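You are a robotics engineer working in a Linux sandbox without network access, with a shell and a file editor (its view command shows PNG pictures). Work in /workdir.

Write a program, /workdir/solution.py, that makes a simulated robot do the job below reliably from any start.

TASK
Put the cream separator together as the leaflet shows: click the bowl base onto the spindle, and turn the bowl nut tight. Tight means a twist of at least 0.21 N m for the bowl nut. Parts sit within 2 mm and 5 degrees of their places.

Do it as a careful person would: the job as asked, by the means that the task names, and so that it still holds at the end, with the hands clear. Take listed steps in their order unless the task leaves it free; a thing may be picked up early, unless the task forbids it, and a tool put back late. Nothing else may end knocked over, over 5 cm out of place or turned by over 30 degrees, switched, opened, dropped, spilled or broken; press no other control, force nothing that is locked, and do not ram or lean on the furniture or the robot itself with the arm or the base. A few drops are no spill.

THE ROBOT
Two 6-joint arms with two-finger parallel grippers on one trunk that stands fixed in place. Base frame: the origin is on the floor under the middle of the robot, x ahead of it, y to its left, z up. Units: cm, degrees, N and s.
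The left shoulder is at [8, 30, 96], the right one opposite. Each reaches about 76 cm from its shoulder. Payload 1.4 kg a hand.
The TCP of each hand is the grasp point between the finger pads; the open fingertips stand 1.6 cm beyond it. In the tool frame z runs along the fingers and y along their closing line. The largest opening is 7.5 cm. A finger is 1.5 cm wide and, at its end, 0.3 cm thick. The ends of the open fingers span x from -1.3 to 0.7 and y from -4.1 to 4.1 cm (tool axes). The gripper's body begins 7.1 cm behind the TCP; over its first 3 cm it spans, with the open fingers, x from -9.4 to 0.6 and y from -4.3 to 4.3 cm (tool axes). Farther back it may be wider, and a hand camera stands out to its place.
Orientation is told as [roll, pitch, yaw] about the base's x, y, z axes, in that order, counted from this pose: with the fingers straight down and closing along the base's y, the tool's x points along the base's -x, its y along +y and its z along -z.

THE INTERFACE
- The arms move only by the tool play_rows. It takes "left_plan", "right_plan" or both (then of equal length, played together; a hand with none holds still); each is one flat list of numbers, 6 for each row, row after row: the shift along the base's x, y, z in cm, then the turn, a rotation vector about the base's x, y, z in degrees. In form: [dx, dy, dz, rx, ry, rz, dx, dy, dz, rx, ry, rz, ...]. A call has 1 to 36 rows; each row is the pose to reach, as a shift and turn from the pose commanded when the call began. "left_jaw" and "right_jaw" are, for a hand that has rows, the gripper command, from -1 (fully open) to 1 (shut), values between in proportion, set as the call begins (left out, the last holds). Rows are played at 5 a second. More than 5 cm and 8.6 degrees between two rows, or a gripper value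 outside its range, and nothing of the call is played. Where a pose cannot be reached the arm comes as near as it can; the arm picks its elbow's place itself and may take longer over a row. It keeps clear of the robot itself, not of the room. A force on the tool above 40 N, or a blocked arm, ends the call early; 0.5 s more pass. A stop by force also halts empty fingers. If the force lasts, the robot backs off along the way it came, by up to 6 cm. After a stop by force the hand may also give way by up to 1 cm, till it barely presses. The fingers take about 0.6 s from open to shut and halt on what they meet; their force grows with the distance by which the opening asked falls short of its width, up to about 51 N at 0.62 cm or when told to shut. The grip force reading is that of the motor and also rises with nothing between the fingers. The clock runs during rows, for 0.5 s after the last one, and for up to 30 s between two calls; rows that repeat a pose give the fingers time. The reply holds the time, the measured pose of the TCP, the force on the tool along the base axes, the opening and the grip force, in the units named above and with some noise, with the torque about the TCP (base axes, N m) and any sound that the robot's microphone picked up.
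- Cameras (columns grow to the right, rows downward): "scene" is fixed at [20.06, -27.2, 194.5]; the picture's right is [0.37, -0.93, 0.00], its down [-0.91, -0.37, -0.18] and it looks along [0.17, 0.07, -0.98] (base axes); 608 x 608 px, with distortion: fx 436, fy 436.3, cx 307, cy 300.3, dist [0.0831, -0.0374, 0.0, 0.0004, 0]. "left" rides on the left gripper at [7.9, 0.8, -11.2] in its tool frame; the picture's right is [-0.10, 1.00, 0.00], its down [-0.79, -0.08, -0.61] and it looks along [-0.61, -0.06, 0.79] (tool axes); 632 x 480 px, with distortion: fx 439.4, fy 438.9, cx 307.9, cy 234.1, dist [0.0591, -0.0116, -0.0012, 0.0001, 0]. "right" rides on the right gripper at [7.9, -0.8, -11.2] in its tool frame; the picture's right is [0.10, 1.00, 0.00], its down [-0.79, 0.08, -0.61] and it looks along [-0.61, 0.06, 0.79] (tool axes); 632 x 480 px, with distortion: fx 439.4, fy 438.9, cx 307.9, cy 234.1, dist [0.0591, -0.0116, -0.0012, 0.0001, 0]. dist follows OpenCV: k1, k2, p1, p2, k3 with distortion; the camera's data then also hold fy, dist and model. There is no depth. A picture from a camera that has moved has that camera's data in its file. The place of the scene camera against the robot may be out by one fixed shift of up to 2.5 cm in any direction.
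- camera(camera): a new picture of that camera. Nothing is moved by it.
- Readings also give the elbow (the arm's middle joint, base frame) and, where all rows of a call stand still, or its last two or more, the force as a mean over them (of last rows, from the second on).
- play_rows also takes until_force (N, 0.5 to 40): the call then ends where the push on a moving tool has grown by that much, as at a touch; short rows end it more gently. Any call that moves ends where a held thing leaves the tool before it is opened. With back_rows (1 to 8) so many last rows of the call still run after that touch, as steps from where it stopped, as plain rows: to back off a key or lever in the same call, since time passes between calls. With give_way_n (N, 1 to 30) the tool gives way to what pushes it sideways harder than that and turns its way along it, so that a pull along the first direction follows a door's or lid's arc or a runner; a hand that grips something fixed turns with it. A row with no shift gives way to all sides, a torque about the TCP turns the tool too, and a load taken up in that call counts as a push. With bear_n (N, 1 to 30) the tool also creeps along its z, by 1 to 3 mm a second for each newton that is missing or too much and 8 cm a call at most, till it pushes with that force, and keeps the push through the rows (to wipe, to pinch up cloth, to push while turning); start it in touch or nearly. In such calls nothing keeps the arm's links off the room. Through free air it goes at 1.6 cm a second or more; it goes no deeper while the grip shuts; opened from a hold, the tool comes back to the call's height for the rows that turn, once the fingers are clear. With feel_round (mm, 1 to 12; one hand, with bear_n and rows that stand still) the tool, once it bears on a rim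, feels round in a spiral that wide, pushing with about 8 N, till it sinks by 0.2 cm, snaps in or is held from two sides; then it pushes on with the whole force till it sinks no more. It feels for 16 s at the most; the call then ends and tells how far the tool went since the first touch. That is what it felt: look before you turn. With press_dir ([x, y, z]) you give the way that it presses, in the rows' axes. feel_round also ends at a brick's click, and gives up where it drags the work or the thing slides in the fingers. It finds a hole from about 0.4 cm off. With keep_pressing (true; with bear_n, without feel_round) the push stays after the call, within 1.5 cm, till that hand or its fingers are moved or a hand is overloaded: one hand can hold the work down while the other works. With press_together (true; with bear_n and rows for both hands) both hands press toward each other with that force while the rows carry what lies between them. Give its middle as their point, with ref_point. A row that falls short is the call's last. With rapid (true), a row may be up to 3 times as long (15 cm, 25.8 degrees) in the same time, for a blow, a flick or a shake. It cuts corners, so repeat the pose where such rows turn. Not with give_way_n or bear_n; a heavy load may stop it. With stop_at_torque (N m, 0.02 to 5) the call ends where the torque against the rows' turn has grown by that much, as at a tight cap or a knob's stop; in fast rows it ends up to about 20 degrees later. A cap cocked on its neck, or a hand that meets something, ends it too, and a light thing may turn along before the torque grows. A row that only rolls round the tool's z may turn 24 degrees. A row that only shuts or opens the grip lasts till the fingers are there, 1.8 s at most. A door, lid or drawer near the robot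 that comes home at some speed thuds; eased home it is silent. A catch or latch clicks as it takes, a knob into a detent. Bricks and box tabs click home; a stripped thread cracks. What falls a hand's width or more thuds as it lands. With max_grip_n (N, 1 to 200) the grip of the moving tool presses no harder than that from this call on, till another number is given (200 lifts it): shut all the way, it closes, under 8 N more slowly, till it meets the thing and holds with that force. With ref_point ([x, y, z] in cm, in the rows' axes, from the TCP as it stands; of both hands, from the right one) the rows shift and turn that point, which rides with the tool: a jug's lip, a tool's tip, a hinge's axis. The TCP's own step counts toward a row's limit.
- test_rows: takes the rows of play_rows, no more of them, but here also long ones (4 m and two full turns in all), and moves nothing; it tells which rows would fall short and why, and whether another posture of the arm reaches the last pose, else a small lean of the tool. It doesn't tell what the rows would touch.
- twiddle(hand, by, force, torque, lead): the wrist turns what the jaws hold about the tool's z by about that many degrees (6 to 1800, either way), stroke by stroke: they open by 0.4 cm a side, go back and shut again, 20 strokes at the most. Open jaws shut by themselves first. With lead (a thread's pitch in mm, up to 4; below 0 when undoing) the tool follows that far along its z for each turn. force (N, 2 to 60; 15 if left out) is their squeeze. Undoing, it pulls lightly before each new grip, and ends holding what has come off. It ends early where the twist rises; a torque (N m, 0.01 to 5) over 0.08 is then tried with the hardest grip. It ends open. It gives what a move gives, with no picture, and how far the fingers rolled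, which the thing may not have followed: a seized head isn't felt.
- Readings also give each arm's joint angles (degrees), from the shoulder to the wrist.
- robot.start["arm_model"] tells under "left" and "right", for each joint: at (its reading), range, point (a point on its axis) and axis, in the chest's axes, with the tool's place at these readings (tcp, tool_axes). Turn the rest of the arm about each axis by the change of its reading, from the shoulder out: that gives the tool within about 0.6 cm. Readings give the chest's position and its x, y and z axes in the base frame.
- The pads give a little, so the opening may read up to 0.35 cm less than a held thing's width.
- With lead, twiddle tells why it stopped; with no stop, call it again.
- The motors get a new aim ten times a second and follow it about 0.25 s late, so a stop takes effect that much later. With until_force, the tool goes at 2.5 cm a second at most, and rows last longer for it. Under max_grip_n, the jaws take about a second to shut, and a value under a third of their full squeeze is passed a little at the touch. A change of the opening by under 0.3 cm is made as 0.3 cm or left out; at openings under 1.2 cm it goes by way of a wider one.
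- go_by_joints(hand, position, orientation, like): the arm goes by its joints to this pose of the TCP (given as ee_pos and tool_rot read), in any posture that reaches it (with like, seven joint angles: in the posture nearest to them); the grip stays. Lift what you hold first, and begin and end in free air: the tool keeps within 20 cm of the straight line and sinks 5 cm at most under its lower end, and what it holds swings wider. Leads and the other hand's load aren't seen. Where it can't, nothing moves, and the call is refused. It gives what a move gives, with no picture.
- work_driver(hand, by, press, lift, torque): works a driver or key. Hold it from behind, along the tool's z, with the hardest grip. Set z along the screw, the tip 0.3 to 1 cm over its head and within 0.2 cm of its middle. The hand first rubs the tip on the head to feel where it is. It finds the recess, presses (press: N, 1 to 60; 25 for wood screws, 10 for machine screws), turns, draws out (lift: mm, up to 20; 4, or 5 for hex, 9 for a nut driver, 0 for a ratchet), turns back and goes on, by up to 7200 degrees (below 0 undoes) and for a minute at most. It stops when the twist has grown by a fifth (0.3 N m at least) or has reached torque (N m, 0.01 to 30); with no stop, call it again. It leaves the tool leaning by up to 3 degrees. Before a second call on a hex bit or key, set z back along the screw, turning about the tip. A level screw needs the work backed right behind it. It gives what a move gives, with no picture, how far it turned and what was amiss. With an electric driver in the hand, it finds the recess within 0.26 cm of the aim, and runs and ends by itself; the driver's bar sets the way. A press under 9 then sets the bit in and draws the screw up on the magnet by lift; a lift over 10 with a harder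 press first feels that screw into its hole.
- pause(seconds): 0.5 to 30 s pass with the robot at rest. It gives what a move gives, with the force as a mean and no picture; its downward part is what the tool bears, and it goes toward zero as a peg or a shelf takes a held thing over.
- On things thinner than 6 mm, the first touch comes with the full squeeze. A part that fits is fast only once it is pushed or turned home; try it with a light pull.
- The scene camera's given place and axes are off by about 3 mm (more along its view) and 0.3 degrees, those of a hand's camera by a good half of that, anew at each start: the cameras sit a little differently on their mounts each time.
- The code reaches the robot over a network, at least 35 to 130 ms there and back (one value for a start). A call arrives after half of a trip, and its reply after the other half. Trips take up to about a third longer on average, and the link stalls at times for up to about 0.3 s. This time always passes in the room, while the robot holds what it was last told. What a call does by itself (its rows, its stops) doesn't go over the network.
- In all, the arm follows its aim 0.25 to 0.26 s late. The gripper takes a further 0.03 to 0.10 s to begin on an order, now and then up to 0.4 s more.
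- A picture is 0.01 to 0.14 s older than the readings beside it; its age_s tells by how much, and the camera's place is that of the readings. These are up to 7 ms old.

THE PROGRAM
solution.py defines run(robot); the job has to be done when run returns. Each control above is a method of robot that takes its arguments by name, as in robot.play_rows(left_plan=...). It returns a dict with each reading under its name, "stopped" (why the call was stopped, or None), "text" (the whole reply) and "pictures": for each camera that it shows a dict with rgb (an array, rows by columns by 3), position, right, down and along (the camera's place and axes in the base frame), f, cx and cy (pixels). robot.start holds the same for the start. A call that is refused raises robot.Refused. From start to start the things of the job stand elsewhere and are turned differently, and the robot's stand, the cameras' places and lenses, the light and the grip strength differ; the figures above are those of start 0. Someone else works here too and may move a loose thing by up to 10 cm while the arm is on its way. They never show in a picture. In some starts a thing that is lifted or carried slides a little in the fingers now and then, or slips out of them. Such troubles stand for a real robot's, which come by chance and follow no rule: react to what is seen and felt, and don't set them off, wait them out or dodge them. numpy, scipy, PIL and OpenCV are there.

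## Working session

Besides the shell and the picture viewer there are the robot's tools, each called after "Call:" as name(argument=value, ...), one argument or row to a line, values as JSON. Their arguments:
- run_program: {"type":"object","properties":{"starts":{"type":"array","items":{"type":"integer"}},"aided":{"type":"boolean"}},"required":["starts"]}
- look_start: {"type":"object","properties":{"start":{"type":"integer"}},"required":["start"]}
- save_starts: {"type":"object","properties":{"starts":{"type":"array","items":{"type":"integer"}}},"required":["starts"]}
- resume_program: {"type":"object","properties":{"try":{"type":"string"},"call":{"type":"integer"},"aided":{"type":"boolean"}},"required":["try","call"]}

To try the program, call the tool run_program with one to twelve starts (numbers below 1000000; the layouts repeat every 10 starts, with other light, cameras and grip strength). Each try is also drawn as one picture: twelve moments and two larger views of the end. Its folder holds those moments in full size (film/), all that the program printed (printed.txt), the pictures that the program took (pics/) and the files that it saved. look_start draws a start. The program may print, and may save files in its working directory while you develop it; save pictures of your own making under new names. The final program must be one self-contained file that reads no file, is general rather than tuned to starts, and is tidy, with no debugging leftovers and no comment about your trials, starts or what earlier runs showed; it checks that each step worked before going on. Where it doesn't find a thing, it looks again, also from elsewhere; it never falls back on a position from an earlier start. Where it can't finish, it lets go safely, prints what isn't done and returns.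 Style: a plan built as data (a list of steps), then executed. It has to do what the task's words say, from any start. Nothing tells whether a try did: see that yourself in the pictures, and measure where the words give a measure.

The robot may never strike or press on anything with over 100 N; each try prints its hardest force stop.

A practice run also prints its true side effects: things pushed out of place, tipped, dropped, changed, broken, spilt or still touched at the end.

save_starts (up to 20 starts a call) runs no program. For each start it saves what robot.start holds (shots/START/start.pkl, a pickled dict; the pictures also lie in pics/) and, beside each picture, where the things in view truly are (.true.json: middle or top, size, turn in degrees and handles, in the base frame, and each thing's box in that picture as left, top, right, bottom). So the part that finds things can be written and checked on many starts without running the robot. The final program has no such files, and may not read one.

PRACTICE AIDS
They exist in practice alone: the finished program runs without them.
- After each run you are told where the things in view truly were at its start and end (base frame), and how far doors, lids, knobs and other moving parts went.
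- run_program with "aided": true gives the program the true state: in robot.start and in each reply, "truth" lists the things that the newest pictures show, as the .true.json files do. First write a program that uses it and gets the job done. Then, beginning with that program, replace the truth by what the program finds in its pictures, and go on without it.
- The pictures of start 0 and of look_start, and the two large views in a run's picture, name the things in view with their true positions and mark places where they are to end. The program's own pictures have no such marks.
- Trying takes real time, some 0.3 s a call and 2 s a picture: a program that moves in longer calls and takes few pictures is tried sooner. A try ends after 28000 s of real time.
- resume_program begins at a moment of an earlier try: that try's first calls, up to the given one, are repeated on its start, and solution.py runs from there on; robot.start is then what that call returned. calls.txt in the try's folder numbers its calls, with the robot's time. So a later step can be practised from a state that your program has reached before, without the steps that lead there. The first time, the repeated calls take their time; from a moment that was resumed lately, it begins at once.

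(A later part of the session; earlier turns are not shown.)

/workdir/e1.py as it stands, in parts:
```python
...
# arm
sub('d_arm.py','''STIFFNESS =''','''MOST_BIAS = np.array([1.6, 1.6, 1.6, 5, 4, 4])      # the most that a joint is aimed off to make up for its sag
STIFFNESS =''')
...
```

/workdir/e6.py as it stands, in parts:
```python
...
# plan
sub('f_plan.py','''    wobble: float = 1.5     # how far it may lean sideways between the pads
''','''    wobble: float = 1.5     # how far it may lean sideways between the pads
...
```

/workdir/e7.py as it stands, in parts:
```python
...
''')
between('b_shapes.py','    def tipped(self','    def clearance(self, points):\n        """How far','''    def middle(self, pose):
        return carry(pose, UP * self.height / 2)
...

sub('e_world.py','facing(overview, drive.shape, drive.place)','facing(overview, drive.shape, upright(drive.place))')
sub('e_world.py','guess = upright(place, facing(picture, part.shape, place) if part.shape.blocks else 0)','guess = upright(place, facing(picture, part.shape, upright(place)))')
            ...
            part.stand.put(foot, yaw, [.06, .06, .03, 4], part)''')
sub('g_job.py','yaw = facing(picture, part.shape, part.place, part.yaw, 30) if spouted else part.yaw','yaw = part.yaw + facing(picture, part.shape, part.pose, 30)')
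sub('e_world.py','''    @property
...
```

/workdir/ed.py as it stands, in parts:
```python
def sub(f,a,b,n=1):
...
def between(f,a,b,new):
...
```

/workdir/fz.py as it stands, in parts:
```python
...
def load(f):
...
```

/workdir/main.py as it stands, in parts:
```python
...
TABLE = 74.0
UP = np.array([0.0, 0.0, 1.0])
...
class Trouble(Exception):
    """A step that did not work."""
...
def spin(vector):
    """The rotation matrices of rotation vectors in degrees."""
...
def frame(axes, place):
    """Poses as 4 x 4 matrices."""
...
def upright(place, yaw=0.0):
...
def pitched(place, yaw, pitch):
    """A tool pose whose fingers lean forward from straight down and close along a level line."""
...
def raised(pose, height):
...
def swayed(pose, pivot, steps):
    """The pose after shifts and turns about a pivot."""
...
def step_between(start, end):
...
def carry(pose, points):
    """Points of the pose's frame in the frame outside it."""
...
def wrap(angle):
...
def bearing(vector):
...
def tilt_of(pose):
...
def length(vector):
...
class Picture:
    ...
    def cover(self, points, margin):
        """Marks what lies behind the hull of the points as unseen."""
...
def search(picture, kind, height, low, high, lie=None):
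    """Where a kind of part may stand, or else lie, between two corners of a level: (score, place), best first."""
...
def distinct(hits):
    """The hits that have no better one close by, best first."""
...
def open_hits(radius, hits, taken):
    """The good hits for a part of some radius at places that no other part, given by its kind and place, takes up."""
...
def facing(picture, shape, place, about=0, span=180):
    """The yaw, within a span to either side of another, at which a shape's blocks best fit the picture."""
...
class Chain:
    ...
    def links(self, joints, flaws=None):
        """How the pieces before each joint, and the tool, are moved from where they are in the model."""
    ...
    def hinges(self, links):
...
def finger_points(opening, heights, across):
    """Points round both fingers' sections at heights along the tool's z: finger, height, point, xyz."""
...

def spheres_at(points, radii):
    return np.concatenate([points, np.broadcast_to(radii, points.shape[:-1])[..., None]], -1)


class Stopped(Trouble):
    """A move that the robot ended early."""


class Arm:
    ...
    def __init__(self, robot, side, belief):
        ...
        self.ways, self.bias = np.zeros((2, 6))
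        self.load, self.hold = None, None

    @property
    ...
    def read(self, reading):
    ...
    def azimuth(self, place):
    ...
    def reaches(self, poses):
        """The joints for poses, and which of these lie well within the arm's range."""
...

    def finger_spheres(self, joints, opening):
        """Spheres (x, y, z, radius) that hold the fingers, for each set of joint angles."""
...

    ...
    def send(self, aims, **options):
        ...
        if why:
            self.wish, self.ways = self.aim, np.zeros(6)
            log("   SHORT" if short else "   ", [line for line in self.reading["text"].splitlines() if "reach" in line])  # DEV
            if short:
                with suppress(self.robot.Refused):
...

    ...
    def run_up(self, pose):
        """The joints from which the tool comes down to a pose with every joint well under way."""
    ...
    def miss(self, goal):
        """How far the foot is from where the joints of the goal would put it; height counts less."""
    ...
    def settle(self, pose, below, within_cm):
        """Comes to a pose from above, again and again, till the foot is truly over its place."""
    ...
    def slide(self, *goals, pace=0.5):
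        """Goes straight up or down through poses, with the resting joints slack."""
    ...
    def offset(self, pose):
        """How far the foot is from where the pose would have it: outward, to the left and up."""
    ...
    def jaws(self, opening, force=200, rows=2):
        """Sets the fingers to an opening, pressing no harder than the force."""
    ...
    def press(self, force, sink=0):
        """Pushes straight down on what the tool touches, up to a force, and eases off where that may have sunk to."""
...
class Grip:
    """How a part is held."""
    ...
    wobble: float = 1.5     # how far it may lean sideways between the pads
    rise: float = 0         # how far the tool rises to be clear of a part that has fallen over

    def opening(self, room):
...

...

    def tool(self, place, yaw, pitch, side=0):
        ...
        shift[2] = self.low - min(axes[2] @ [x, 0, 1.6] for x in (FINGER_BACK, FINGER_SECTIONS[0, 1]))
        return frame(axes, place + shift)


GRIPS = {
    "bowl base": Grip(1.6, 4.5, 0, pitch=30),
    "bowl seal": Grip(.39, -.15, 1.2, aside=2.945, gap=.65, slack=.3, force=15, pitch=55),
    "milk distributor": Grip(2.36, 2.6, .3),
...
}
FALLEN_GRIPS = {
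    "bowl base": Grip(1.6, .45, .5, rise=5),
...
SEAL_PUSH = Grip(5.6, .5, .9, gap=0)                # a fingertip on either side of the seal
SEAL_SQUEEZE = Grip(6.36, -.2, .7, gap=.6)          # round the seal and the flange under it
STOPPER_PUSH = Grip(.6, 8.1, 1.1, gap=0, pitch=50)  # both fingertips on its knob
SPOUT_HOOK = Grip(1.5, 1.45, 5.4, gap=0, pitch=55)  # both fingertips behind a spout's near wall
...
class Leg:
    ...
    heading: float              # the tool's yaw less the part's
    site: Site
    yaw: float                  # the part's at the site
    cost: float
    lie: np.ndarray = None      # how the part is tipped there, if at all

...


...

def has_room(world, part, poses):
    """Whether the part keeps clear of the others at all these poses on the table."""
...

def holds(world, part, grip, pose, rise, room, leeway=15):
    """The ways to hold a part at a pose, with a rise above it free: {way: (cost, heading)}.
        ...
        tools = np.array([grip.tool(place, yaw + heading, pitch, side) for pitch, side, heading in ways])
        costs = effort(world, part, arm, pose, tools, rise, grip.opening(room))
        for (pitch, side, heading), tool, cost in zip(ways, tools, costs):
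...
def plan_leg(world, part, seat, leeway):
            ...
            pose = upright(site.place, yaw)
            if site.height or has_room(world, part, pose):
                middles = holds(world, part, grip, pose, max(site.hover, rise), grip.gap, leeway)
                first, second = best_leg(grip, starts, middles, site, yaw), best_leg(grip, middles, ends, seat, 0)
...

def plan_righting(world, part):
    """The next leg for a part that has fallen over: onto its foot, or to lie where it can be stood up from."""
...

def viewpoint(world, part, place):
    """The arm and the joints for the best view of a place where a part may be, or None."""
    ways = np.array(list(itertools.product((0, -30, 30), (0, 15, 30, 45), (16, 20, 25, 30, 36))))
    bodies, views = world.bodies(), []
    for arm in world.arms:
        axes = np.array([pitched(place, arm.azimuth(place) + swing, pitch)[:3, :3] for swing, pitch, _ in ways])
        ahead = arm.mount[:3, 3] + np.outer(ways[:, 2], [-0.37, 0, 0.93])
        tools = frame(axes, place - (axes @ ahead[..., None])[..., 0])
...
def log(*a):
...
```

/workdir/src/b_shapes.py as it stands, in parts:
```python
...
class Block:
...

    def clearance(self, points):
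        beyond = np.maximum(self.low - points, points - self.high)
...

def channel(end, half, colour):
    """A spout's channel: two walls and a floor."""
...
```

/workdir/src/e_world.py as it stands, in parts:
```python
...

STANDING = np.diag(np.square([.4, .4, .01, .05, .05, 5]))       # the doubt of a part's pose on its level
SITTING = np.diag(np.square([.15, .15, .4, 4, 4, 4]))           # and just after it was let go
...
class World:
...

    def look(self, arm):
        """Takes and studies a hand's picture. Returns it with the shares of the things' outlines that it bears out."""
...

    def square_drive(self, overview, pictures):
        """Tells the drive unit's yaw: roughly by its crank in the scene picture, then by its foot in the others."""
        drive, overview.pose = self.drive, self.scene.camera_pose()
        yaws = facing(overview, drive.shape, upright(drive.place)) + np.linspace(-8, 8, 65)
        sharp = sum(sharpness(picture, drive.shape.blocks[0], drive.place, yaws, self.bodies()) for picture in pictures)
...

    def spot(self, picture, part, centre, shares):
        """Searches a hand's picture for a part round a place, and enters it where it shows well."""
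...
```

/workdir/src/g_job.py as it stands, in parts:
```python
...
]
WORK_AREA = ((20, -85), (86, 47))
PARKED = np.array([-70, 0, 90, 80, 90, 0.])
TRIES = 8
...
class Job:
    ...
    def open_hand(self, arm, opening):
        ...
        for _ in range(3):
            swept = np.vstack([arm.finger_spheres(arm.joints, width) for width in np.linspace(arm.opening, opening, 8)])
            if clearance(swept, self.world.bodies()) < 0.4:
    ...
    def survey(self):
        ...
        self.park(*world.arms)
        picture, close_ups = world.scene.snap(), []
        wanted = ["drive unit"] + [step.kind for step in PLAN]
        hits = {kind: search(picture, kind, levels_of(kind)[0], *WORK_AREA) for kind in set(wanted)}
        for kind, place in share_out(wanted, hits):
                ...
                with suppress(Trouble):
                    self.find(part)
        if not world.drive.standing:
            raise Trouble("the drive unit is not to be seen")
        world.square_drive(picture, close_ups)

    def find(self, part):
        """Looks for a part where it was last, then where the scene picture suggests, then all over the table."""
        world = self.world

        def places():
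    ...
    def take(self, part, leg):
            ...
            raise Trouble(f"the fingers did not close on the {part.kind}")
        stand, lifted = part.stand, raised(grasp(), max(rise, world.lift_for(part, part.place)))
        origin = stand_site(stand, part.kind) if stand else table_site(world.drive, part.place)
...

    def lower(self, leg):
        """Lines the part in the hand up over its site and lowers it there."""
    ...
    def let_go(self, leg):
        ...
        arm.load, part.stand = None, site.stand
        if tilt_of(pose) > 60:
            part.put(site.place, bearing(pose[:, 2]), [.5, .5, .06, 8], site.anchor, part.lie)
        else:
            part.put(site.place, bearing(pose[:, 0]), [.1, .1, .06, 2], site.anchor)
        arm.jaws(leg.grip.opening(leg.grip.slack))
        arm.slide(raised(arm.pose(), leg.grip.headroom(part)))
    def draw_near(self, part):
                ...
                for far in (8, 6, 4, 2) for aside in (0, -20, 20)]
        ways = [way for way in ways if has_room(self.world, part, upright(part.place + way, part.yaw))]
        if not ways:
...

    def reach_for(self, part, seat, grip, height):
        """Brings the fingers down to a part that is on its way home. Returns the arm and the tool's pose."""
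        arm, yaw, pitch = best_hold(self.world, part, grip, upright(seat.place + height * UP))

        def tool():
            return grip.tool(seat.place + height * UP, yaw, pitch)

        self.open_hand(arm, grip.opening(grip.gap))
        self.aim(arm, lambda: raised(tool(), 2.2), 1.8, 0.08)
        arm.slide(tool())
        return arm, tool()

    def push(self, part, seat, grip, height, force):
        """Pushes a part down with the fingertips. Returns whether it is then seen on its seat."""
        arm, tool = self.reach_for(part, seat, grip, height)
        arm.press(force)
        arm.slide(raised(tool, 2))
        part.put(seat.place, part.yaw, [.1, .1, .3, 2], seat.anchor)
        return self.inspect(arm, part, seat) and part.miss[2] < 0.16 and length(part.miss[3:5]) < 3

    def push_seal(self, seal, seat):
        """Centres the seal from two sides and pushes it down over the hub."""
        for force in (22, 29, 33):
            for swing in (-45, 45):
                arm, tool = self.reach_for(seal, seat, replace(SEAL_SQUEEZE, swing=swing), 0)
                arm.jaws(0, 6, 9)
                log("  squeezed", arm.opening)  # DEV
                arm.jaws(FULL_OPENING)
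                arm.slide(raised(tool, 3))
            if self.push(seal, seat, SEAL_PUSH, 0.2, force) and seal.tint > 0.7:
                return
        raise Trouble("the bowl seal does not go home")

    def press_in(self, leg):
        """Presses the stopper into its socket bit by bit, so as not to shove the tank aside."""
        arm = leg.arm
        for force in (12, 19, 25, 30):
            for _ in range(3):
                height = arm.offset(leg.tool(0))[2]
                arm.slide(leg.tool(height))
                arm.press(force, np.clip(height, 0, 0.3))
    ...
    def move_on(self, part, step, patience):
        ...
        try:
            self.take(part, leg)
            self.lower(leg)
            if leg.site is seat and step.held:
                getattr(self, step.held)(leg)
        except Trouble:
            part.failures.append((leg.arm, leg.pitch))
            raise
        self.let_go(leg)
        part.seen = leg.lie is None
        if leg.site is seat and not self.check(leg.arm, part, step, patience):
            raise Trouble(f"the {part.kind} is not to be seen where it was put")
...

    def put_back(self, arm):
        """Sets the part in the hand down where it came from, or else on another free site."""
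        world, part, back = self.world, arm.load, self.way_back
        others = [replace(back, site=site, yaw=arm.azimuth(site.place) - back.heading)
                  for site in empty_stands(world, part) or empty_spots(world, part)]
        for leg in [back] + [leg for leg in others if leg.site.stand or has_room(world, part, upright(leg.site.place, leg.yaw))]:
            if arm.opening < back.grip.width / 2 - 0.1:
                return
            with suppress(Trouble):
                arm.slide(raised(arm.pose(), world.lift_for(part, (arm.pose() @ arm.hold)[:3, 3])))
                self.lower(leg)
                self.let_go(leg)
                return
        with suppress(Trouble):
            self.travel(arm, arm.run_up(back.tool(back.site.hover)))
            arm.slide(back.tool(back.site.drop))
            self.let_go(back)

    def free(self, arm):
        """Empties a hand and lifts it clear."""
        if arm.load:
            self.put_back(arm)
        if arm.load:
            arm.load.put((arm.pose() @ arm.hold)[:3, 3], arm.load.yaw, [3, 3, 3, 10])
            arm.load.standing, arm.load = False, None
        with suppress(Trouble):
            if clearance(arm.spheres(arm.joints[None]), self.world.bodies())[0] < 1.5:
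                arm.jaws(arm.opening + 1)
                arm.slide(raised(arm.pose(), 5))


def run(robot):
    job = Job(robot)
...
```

```bash
cd /workdir; cat > e8.py <<'E'
from ed import *
between('d_arm.py','    def finger_spheres','    # Moves','''    def hand_spheres(self, tools):
        """Spheres that hold the palm, the camera on its rod and the wrist, for each pose of the tool."""
        palm = [(x, y, -7.2, 1.0) for x in np.arange(-8.6, 0.1, 1.2) for y in np.arange(-4.8, 4.9, 1.2)]
        wrist = [(-4.4, 0, z, 5.5) for z in (-12.5, -16, -20, -24)]
        rod = [(*(self.mount[:3, 3] * [share, share, 1]), 1.2) for share in (0, .2, .4, .6, .8)]
        hand = np.vstack([palm, wrist, rod, [*self.mount[:3, 3], 2.4]])
        return spheres_at(carry(tools, hand[:, :3]), hand[:, 3])

    def forearm_spheres(self, joints):
        pivots = self.chain.hinges(self.chain.links(joints, self.flaws))[0]
        return spheres_at(np.linspace(pivots[..., 2, :], pivots[..., 3, :], 7, axis=-2), 5.0)

    def body_spheres(self, joints):
        return np.concatenate([self.hand_spheres(self.pose(joints)), self.forearm_spheres(joints)], -2)

    def spheres(self, joints):
        """Spheres that hold the arm and its load."""
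        parts = [finger_spheres(self.pose(joints), self.opening), self.body_spheres(joints)]
        if self.load:
            parts.append(spheres_at(carry(self.pose(joints) @ self.hold, self.load.shape.hull()), 0.0))
        return np.concatenate(parts, -2)

''')
between('d_arm.py','def spheres_at','class Stopped','''def finger_spheres(tools, opening):
    """Spheres that hold the fingers, for each pose of the tool."""
    points = finger_points(opening, np.r_[1.6:-1.5:-.5, -2:-6.3:-.7], 8).reshape(-1, 3)
    return spheres_at(carry(tools, points), 0.02 * (1.6 - points[:, 2]))


''')
sub('d_arm.py','''        self.load, self.hold = None, None
''','''        self.load, self.hold, self.slipped = None, None, False
''')
sub('d_arm.py','''            self.wish, self.ways = self.aim, np.zeros(6)
''','''            self.wish, self.ways = self.aim, np.zeros(6)
            self.slipped |= "left the tool" in why
''')
s=open('src/f_plan.py').read(); i=s.index('def clearance('); j=s.index('def has_room'); cl=s[i:j]; open('src/f_plan.py','w').write(s[:i]+s[j:])
sub('b_shapes.py','def channel(','''def spheres_at(points, radii):
    """Spheres as x, y, z and radius."""
    return np.concatenate([points, np.broadcast_to(radii, points.shape[:-1])[..., None]], -1)


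'''+cl+'def channel(')

# plan
sub('f_plan.py','''    rise: float = 0         # how far the tool rises to be clear of a part that has fallen over
''','''    rise: float = 0         # how far the tool rises to be clear of a part that lies askew
    offset: tuple = (0, 0)  # from such a part's foot to where it is held, ahead and to the left of the tool
''')
sub('f_plan.py','''        return frame(axes, place + shift)
''','''        return frame(axes, place + shift + spin(UP * yaw)[:, :2] @ self.offset)

    def squared(self, hold):
        """A part's pose in the tool once the pads have turned it square to them."""
        turn = np.cross([0, 1, 0], hold[:3, 2])
        return swayed(hold, [0.1, 0, self.depth], [0, 0, 0, *turn / length(turn) * math.degrees(math.asin(hold[1, 2]))])
''')
between('f_plan.py','FALLEN_GRIPS','SEAL_PUSH','''# Where a part that lies askew can be held: the width there and the height on its axis.
WAISTS = {
    "bowl base": [(1.6, 4.5), (1.6, 7)],
    "bowl seal": [(.39, .2)],
    "milk distributor": [(2.36, 3.6)],
    "cone disc": [(4.96, .2)],
    "top disc": [(3.08, 2.3), (4.96, .2)],
    "bowl hood": [(6.26, 2.8), (3.98, 6.3)],
    "bowl nut": [(3.18, .62)],
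    "bowl guard": [(.36, 4.8)],
    "skim spout": [(.28, 2)],
    "cream spout": [(.28, 2)],
    "float chamber": [(6.3, 3.4)],
    "milk float": [(1.4, 1.6), (5.18, .35)],
    "milk tank": [(.42, 5.2)],
    "tank stopper": [(2.22, 7.1)],
}
RELEASES = np.arange(-75, 61, 5)                    # the tool's pitches at which such a part may be let go
''')
sub('f_plan.py','''SEAL_SQUEEZE = Grip(6.36, -.2, .7, gap=.6)          # round the seal and the flange under it
''','')
sub('f_plan.py','''    site: Site
    yaw: float                  # the part's at the site
    cost: float
''','''    site: Site = None
    yaw: float = 0              # the part's at the site
    cost: float = 0
''')
between('f_plan.py','def has_room','def holds(','''def room_for(world, part, poses):
    """Which of these poses on the table keep a part clear of the others."""
    return clearance(spheres_at(carry(raised(poses, 0.6), part.shape.hull()), 0.0), world.bodies(part)) > 0.55


def effort(arm, tools, rise, opening, bodies):
    """How awkward each tool pose is among some bodies, with a rise above it; infinite where it cannot be taken."""
    joints, reached = arm.reaches(np.stack([raised(tools, h) for h in (0, rise / 2, rise + 2.5)], 1))
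    costs, joints = np.full(len(tools), math.inf), joints[reached.all(1)]
    if len(joints):
        fingers = clearance(finger_spheres(tools[reached.all(1)], opening), bodies)
        body = clearance(arm.body_spheres(joints), bodies).min(1)
        cramp = np.maximum(joints[..., 2] - 135, 46 - joints[..., 2]).max(1, initial=0)
        cost = (cramp / 10) ** 2 + 4 * np.maximum(0.5 - fingers, 0) + np.maximum(2.5 - body, 0)
        costs[reached.all(1)] = np.where((fingers > 0.03) & (body > 0.3), cost, math.inf)
    return costs


''')
sub('f_plan.py','costs = effort(world, part, arm, pose, tools, rise, grip.opening(room))','costs = effort(arm, tools, rise, grip.opening(room), world.bodies(part) + [(part.shape, pose)])')
sub('f_plan.py','world.lift_for(part, part.place)','world.lift_for(part, part.pose)')
sub('f_plan.py','has_room(world, part, pose):\n                middles','room_for(world, part, pose):\n                middles')
between('f_plan.py','def plan_righting','def viewpoint','''def releases(arm, shape, holds):
    """For each hold of a part and each pitch of release: how badly it would come to stand, and how far it drops."""
    tools = pitched(0 * UP, 0, RELEASES)
    poses, tipping = tools @ holds[..., None, :, :], shape.tipping()
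    floor = np.minimum(clearance(finger_spheres(raised(tools, TABLE), 0), []) - 0.1,
                       clearance(arm.hand_spheres(raised(tools, TABLE)), []) - 0.5)
    drops = np.maximum(carry(poses, shape.hull())[..., 2].min(-1) - floor, 0)
    stands = tilt_of(poses) < tipping - 12 if tipping > 15 else (tilt_of(poses) < 4) & (RELEASES > 30)
    return np.where(stands, tilt_of(poses) / 15, 12) + drops / 1.5 + np.abs(RELEASES - 20) / 60, drops


def askew_grips(part):
    """The grips with a level closing line on a part that lies askew: (grip, side, heading, cost)."""
    usual, axis, top = GRIPS[part.kind], part.pose[:3, 2], carry(part.pose, part.shape.hull())[:, 2].max()
    for (width, height), yaw in itertools.product(WAISTS[part.kind], bearing(axis) + np.arange(0, 360, 15)):
        ahead, left, _ = spin(UP * yaw).T
        skew, outward = abs(left @ axis), left - axis * (left @ axis)
        for side in () if skew > (0.6 if usual.aside else 0.27) else (1, -1) if usual.aside else (0,):
            waist = axis * height + side * usual.aside * (outward / length(outward) - left)
            for under in (1.0, 0.55, 0.15):
                grip = replace(usual, width=width, low=waist[2] - under, depth=.9, slack=usual.gap, wobble=7, sag=0,
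                               rise=top - part.place[2] - waist[2] + 3, offset=(waist @ ahead, waist @ left))
                yield grip, side, yaw - part.yaw, 6 * skew + 2 * (1 - under) ** 2


def plan_pick_up(world, part):
    """The hold on a part that lies askew from which it is best stood up, or None."""
    ways = [(*way, pitch) for way in askew_grips(part) for pitch in range(-30, 70, 10)]
    tools = np.array([grip.tool(part.place, part.yaw + heading, pitch, side) for grip, side, heading, _, pitch in ways])
    legs, bodies = [], world.bodies()
    for width in {way[0].width for way in ways}:
        chosen = np.array([i for i, way in enumerate(ways) if way[0].width == width])
        grip, rise = ways[chosen[0]][0], max(ways[i][0].rise for i in chosen)
        for height in np.arange(0, rise, 0.8):
            chosen = chosen[clearance(finger_spheres(raised(tools[chosen], height), grip.opening(grip.gap)), bodies) > 0]
        for arm in world.arms if len(chosen) else ():
            costs = effort(arm, tools[chosen], max(rise, world.lift_for(part, part.pose)), grip.opening(grip.gap), bodies)
            costs += releases(arm, part.shape, np.linalg.inv(tools[chosen]) @ part.pose)[0].min(1)
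            for (held, side, heading, own, pitch), cost in zip((ways[i] for i in chosen), costs):
                cost += own + 2 * part.failures.count((arm, pitch))
                legs.append(Leg(held, arm, pitch, side, heading, cost=cost))
    log("  pick up", part.kind, len(ways), sum(leg.cost < math.inf for leg in legs), min([leg.cost for leg in legs], default=None))  # DEV
    return min((leg for leg in legs if leg.cost < math.inf), key=lambda leg: leg.cost, default=None)


def plan_set_down(world, leg):
    """The rest of a leg that sets the part in the hand down: to stand if it can, or else to lie with its top far."""
    arm, part = leg.arm, leg.arm.load
    costs, drops = releases(arm, part.shape, arm.hold)
    spots, choices = empty_spots(world, part, [arm], 44), []
    for cost, drop, pitch in sorted(zip(costs, drops, RELEASES)):
        if choices and cost > min(choice.cost for choice in choices):
            break
        lie = pitched(0 * UP, 0, pitch) @ arm.hold
        lie[:3, 3] -= [*lie[:2, 3], carry(lie, part.shape.hull())[:, 2].min()]
        precarious = cost < 12 and part.shape.tipping() < 15
        for site in empty_stands(world, part) if precarious else [replace(spot, drop=drop, hover=drop + 2) for spot in spots]:
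            swings = np.arange(-120, 121, 15)
            yaws = arm.azimuth(site.place) + swings
            poses = upright(site.place, yaws) @ lie
            tools = raised(poses, site.drop) @ np.linalg.inv(arm.hold)
            totals = cost + effort(arm, tools, site.hover - site.drop, leg.grip.opening(leg.grip.slack), world.bodies(part))
            totals += np.abs(wrap(swings + bearing(lie[:, 2]))) / 30 if cost >= 12 else np.abs(swings) / 120
            totals[~(room_for(world, part, poses) | precarious)] = math.inf
            if totals.min() < math.inf:
                choices.append(replace(leg, site=site, yaw=yaws[totals.argmin()], cost=totals.min(), pitch=pitch,
                                       lie=upright(0 * UP, bearing(lie[:, 0])) if precarious else lie))
    if not choices:
        raise Trouble(f"there is no room to set the {part.kind} down")
    return min(choices, key=lambda choice: choice.cost)


''')
sub('f_plan.py','''def viewpoint(world, part, place):
    """The arm and the joints for the best view of a place where a part may be, or None."""
    ways = np.array(list(itertools.product((0, -30, 30), (0, 15, 30, 45), (16, 20, 25, 30, 36))))''','''def viewpoint(world, part, place, aside=0):
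    """The arm and the joints for the best view, from so many degrees aside, of a place where a part may be; or None."""
    ways = np.array(list(itertools.product((0, -30, 30), (0, 15, 30, 45), (16, 20, 25, 30, 36))))''')
sub('f_plan.py','''        axes = np.array([pitched(place, arm.azimuth(place) + swing, pitch)[:3, :3] for swing, pitch, _ in ways])
''','''        axes = pitched(place, arm.azimuth(place) + aside + ways[:, 0], ways[:, 1])[:, :3, :3]
''')

# job
sub('g_job.py','''np.vstack([arm.finger_spheres(arm.joints, width) for width''','''np.vstack([finger_spheres(arm.pose(), width) for width''')
sub('g_job.py','''        picture, close_ups = world.scene.snap(), []
''','''        picture, close_ups = world.scene.snap(), []
        world.overview = picture
''')
sub('g_job.py','world.square_drive(picture, close_ups)','world.square_drive(close_ups)')
sub('e_world.py','def square_drive(self, overview, pictures):','def square_drive(self, pictures):')
sub('e_world.py','drive, overview.pose = self.drive, self.scene.camera_pose()','drive, self.overview.pose = self.drive, self.scene.camera_pose()')
sub('e_world.py','facing(overview,','facing(self.overview,')
between('g_job.py','    def find(self','    def look(self','''    def find(self, part, seat=None):
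        """Looks for a part where it was last, where the scene picture suggests, on its seat and all over the table."""
        world, last = self.world, part.place * [1, 1, 0] + TABLE * UP
        known = part.place.any()
        if known and self.seek(part, last):
            return
        self.park(*world.arms)
        picture = world.scene.snap()
        hits = [hit for level in levels_of(part.kind) for hit in search(picture, part.kind, level, *WORK_AREA)]
        hits = distinct(open_hits(part.shape.radius, hits, world.taken(part, {})))
        places = [place for _, place in hits[:3]]
        if known:
            places = [*world.newcomers(picture, part)[:3], *places[:1], last]
            log("NOVEL", part.kind, places)  # DEV
            if any(self.seek(part, place) or self.seek_askew(part, place) for place in places):
                return
            if self.seek_askew(part, seat.place - UP):
                return
            places = []
        places += [np.array([world.front + x, y, TABLE]) for y in range(-75, 40, 22) for x in (6, 26)]
        if not any(self.seek(part, place) for place in places):
            raise Trouble(f"the {part.kind} is not to be found")

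    def seek(self, part, place):
        """Looks for a part that stands on the table or on its stand round a place. Returns whether it is found."""
        world = self.world
        for _ in range(3):
            view = viewpoint(world, part, np.append(place[:2], TABLE))
            log("FIND", part.kind, place, bool(view))  # DEV
            if not view:
                break
            self.travel(*view)
            part.standing = False
            picture, shares = world.look(view[0])
            world.spot(picture, part, place, shares)
            if not part.standing:
                break
            world.look(view[0])
            if length((part.place - place)[:2]) < 3:
                return True
            place = part.place
        return False

    def seek_askew(self, part, place):
        """Looks from three sides for a part that lies anyhow near a place. Returns whether it is found."""
        part.standing, pictures = False, []
        for aside in (0, -40, 40):
            view = viewpoint(self.world, part, place + UP, aside)
            if view:
                self.travel(*view)
                pictures.append(self.world.look(view[0])[0])
        log("ASKEW", part.kind, place, len(pictures))  # DEV
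        if len(pictures) > 1:
            self.world.spot_askew(pictures, part, place)
        return part.standing

''')
sub('e_world.py','    def spot(self','''    def newcomers(self, picture, part):
        """The places, clear of the separator, where a new scene picture shows something like a part."""
        for thing in self.standing():
            if thing.fitted:
                picture.cover(carry(thing.pose, thing.shape.hull()), 3)
        picture.layers.clear()
        low, high = np.array(WORK_AREA) + [[0], [8]]
        return [place for _, place in novelties(self.overview, picture, part.shape)
                if (low < place[:2]).all() and (place[:2] < high).all()]

    def spot(self''')
sub('g_job.py','WORK_AREA = ((20, -85), (86, 47))\n','')
sub('e_world.py','STANDING = np','WORK_AREA = ((20, -85), (86, 47))\nSTANDING = np')
between('g_job.py','        stand, lifted = part.stand','    def lower(self','''        stand, lifted = part.stand, raised(grasp(), max(rise, world.lift_for(part, part.pose)))
        hold = np.linalg.inv(arm.pose()) @ part.pose
        gripped = grip.squared(hold) if part.askew else hold
        gripped[1, 3] = -leg.side * grip.aside
        arm.load, arm.hold, arm.slipped, part.standing, part.stand = part, gripped, False, False, None
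        self.way_back = replace(leg, site=stand and stand_site(stand, part.kind), yaw=part.yaw)
        arm.slide(lifted)
        if stand:
            world.jog(stand)
        self.look(arm)
        slid = step_between(gripped, arm.hold)
        crooked = length(slid[:3]) > 1 or abs(slid[4]) > 9 + grip.wobble or length(slid[[3, 5]]) > 8.5
        if crooked and not (part.askew or part.kind in STANDS and len(part.failures) > 1):
            self.way_back.site = None
            raise Trouble(f"the {part.kind} has slid in the fingers")

    def set_aside(self, leg):
        """Sets the part in the hand down on a free spot, as nearly upright as its hold allows."""
        world, arm, part = self.world, leg.arm, leg.arm.load
        for _ in range(3):
            onward = plan_set_down(world, leg)
            site = onward.site
            log("ASIDE", part.kind, site.place, "pitch", onward.pitch, "swing", wrap(onward.yaw - arm.azimuth(site.place)), "lean", tilt_of(onward.lie), "drop", site.drop, "cost", onward.cost)  # DEV
            if site.stand:
                self.lower(onward)
                break
            self.travel(arm, arm.run_up(onward.tool(site.hover)))
            arm.settle(onward.tool(site.hover), 2, 0.4)
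            world.look(arm)
            if room_for(world, part, upright(site.place, onward.yaw) @ onward.lie):
                arm.slide(onward.tool(site.drop))
                break
        self.let_go(replace(onward, grip=replace(leg.grip, rise=max(part.shape.height, 3))))
        part.seen = False

''')
sub('g_job.py','''        if tilt_of(pose) > 60:
            part.put(site.place, bearing(pose[:, 2]), [.5, .5, .06, 8], site.anchor, part.lie)
        else:
            part.put(site.place, bearing(pose[:, 0]), [.1, .1, .06, 2], site.anchor)
''','''        part.put(site.place, bearing(pose[:, 0]), [.1, .1, .06, 2], site.anchor)
''')
sub('g_job.py','if has_room(self.world, part, upright(part.place + way, part.yaw))]','if room_for(self.world, part, upright(part.place + way, part.yaw)).all()]')
between('g_job.py','    def reach_for','    def press_in','''    def reach_for(self, part, seat, grip, height):
        """Brings the fingers down to a part that is on its way home. Returns the arm and the tool's pose."""
        arm, yaw, pitch = best_hold(self.world, part, grip, upright(seat.place + height * UP))

        def tool():
            return grip.tool(seat.place + height * UP, yaw, pitch)

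        self.open_hand(arm, grip.opening(grip.gap))
        for attempt in range(1 if grip.gap else 6):
            self.aim(arm, lambda: raised(tool(), 2.2), 1.8, 0.08 if grip.gap else 0.06)
            if not grip.gap:
                arm.slide(raised(tool(), 1.1))
                self.look(arm)
                log("  over it", arm.offset(tool()))  # DEV
                if abs(arm.offset(tool())[1]) < 0.07 + 0.015 * attempt:
                    break
        arm.slide(tool())
        return arm, tool()

    def push(self, part, seat, grip, height, force):
        """Pushes a part down with the fingertips. Returns whether it is then seen on its seat."""
        arm, tool = self.reach_for(part, seat, grip, height)
        arm.press(force)
        log("  pushed", force, arm.offset(tool))  # DEV
        arm.slide(raised(tool, 2))
        part.put(seat.place, part.yaw, [.1, .1, .3, 2], seat.anchor)
        return self.inspect(arm, part, seat) and part.miss[2] < 0.16 and length(part.miss[3:5]) < 3

    def push_seal(self, seal, seat):
        """Pushes the seal down over the hub. One that has got off its middle has to be put on anew."""
        for force, swing in ((28, 0), (31, 35), (34, -35)):
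            if self.push(seal, seat, replace(SEAL_PUSH, swing=swing), 0.2, force) and seal.tint > 0.7:
                return
            if not self.seek_askew(seal, seat.place - 1.5 * UP):
                break
            if length((seal.place - seat.place)[:2]) > 0.3 or tilt_of(seal.pose) > 14:
                break
            if seal.place[2] < seat.place[2] + 0.16 and tilt_of(seal.pose) < 3:
                return
        seal.fitted = False
        raise Trouble("the bowl seal does not go home")

''')
sub('g_job.py','''            self.find(part)
        if part.fallen:
            leg = plan_righting(world, part)
        else:
            leg = plan_leg(world, part, seat, 15) or plan_leg(world, part, seat, 50)
        if leg is None:
            self.draw_near(part)
            return
        log("LEG"''','''            self.find(part, seat)
        if part.askew:
            leg = plan_pick_up(world, part)
            log("PICK", part.kind, leg and (leg.arm.side, leg.pitch, leg.side, wrap(part.yaw + leg.heading - leg.arm.azimuth(part.place)), leg.grip))  # DEV
        else:
            leg = plan_leg(world, part, seat, 15) or plan_leg(world, part, seat, 50)
        if leg is None:
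            self.draw_near(part)
            return
        if leg.site: log("LEG"''')
sub('g_job.py','''            self.take(part, leg)
            self.lower(leg)
''','''            self.take(part, leg)
            if not leg.site:
                self.set_aside(leg)
                return
            self.lower(leg)
''')
sub('g_job.py','''        part.seen = leg.lie is None
''','''        part.seen = True
''')
between('g_job.py','    def put_back','def run(robot)','''    def put_back(self, arm):
        """Sets the part in the hand back on its stand, or else on a free spot."""
        back = self.way_back
        arm.slide(raised(arm.pose(), self.world.lift_for(arm.load, arm.pose() @ arm.hold)))
        if back.site:
            self.way_back = replace(back, site=None)
            self.lower(back)
            self.let_go(back)
        else:
            self.set_aside(back)

    def free(self, arm):
        """Empties a hand and lifts it clear."""
        world = self.world
        for _ in range(3):
            with suppress(Trouble):
                if arm.load and not arm.slipped:
                    self.put_back(arm)
        with suppress(Trouble):
            if arm.load and not arm.slipped:
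                arm.slide(raised(arm.pose(), -max(clearance(arm.spheres(arm.joints), world.bodies(arm.load)), 0)))
        if arm.load:
            arm.load.put((arm.pose() @ arm.hold)[:3, 3], arm.load.yaw, [3, 3, 3, 10])
            arm.load.standing, arm.load = False, None
        with suppress(Trouble):
            if clearance(arm.spheres(arm.joints), world.bodies()) < 1.5:
                arm.jaws(arm.opening + 1)
                arm.slide(raised(arm.pose(), 5))


''')
E
python3 e8.py; python3 build.py; grep -n "has_room\|fallen\|FALLEN\|UP \* .*height / 2\|height / 2" main.py
```

```text
158:        middle, way = UP * self.height / 2, eye - points
160:        near = length(points + share[:, None] * way - middle) < math.hypot(self.span, self.height / 2)
228:        return carry(pose, UP * self.height / 2)
609:    rings = [(shape.radius + 0.8, 0), (shape.radius + 0.8, shape.height / 2)] + [(hole, 0)] * int(hole > 1)
627:    lift = UP * shape.height / 2
665:    grain, hull, found = min(16 / math.hypot(shape.radius, shape.height / 2), 8), shape.hull(), []
668:        pose = frame(axes, place + [*-axes[:2, 2] * shape.height / 2, 1.3 - (hull @ axes[2]).min()])
1275:            middle = within(picture.pose, thing.place + UP * thing.shape.height / 2)
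1284:            middle = thing.place + UP * thing.shape.height / 2
1446:        if kind and place[2] > TABLE + height / 2:
2525:        e = carry(p, UP * SHAPES[kind].height / 2) - np.append(world.drive.place[:2], 0)
```

```bash
cd /workdir; ls; wc -c src/*.py
```

```text
__pycache__
ba0.py
ba1.pkl
ba1.py
ba2.py
ba3.pkl
ba3.py
build.py
cfg.py
chan.pkl
col.py
crop.py
crops.py
devlib.py
devpre.py
devrun.py
dv.py
e1.py
e2.py
e3.py
e4.py
e5.py
e6.py
e7.py
e8.py
ed.py
err1.py
err2.py
err3.py
errdata.pkl
fin.py
final_a.py
find20.pkl
find25.pkl
fingers.py
fl.py
fz.py
geo.py
gt.pkl
hough.py
hough_peg.py
hs.py
kin.py
late.sh
leaf.py
lg.sh
lint.py
low.py
ls.py
m1.txt
m2.txt
main.py
main_old.py
mock.py
nut.sh
pegfit.py
pics
poses.py
poses0.pkl
poses12.pkl
poses2.pkl
poses22.pkl
prof0.py
prof1.py
ps.py
raw.py
runs
seals.py
sh.py
shots
sl2.py
slips.py
solution.py
src
src_bak1
src_bak2
src_bak3
src_bak4
src_bak5
src_bak6
src_bak7
src_bak8
start0
t_104.py
t_askew.py
t_block.py
t_chan.py
t_chan2.py
t_chan3.py
t_col.py
t_col2.py
t_dropsim.py
t_dy.py
t_dy2.py
t_elbow.py
t_fall.py
t_find.py
t_fing.py
t_hold.py
t_hook.py
t_lag.py
t_load.py
t_load2.py
t_mem.py
t_nov.py
t_plan.py
t_push.py
t_right.py
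t_route.py
t_seal.py
t_study.py
t_w.py
t_yaw.py
tape.py
tile.py
v
vis.py
yaws.py
  3256 src/a_geometry.py
 12856 src/b_shapes.py
 22651 src/c_picture.py
 21466 src/d_arm.py
 15825 src/e_world.py
 20014 src/f_plan.py
 32991 src/g_job.py
129059 total
```

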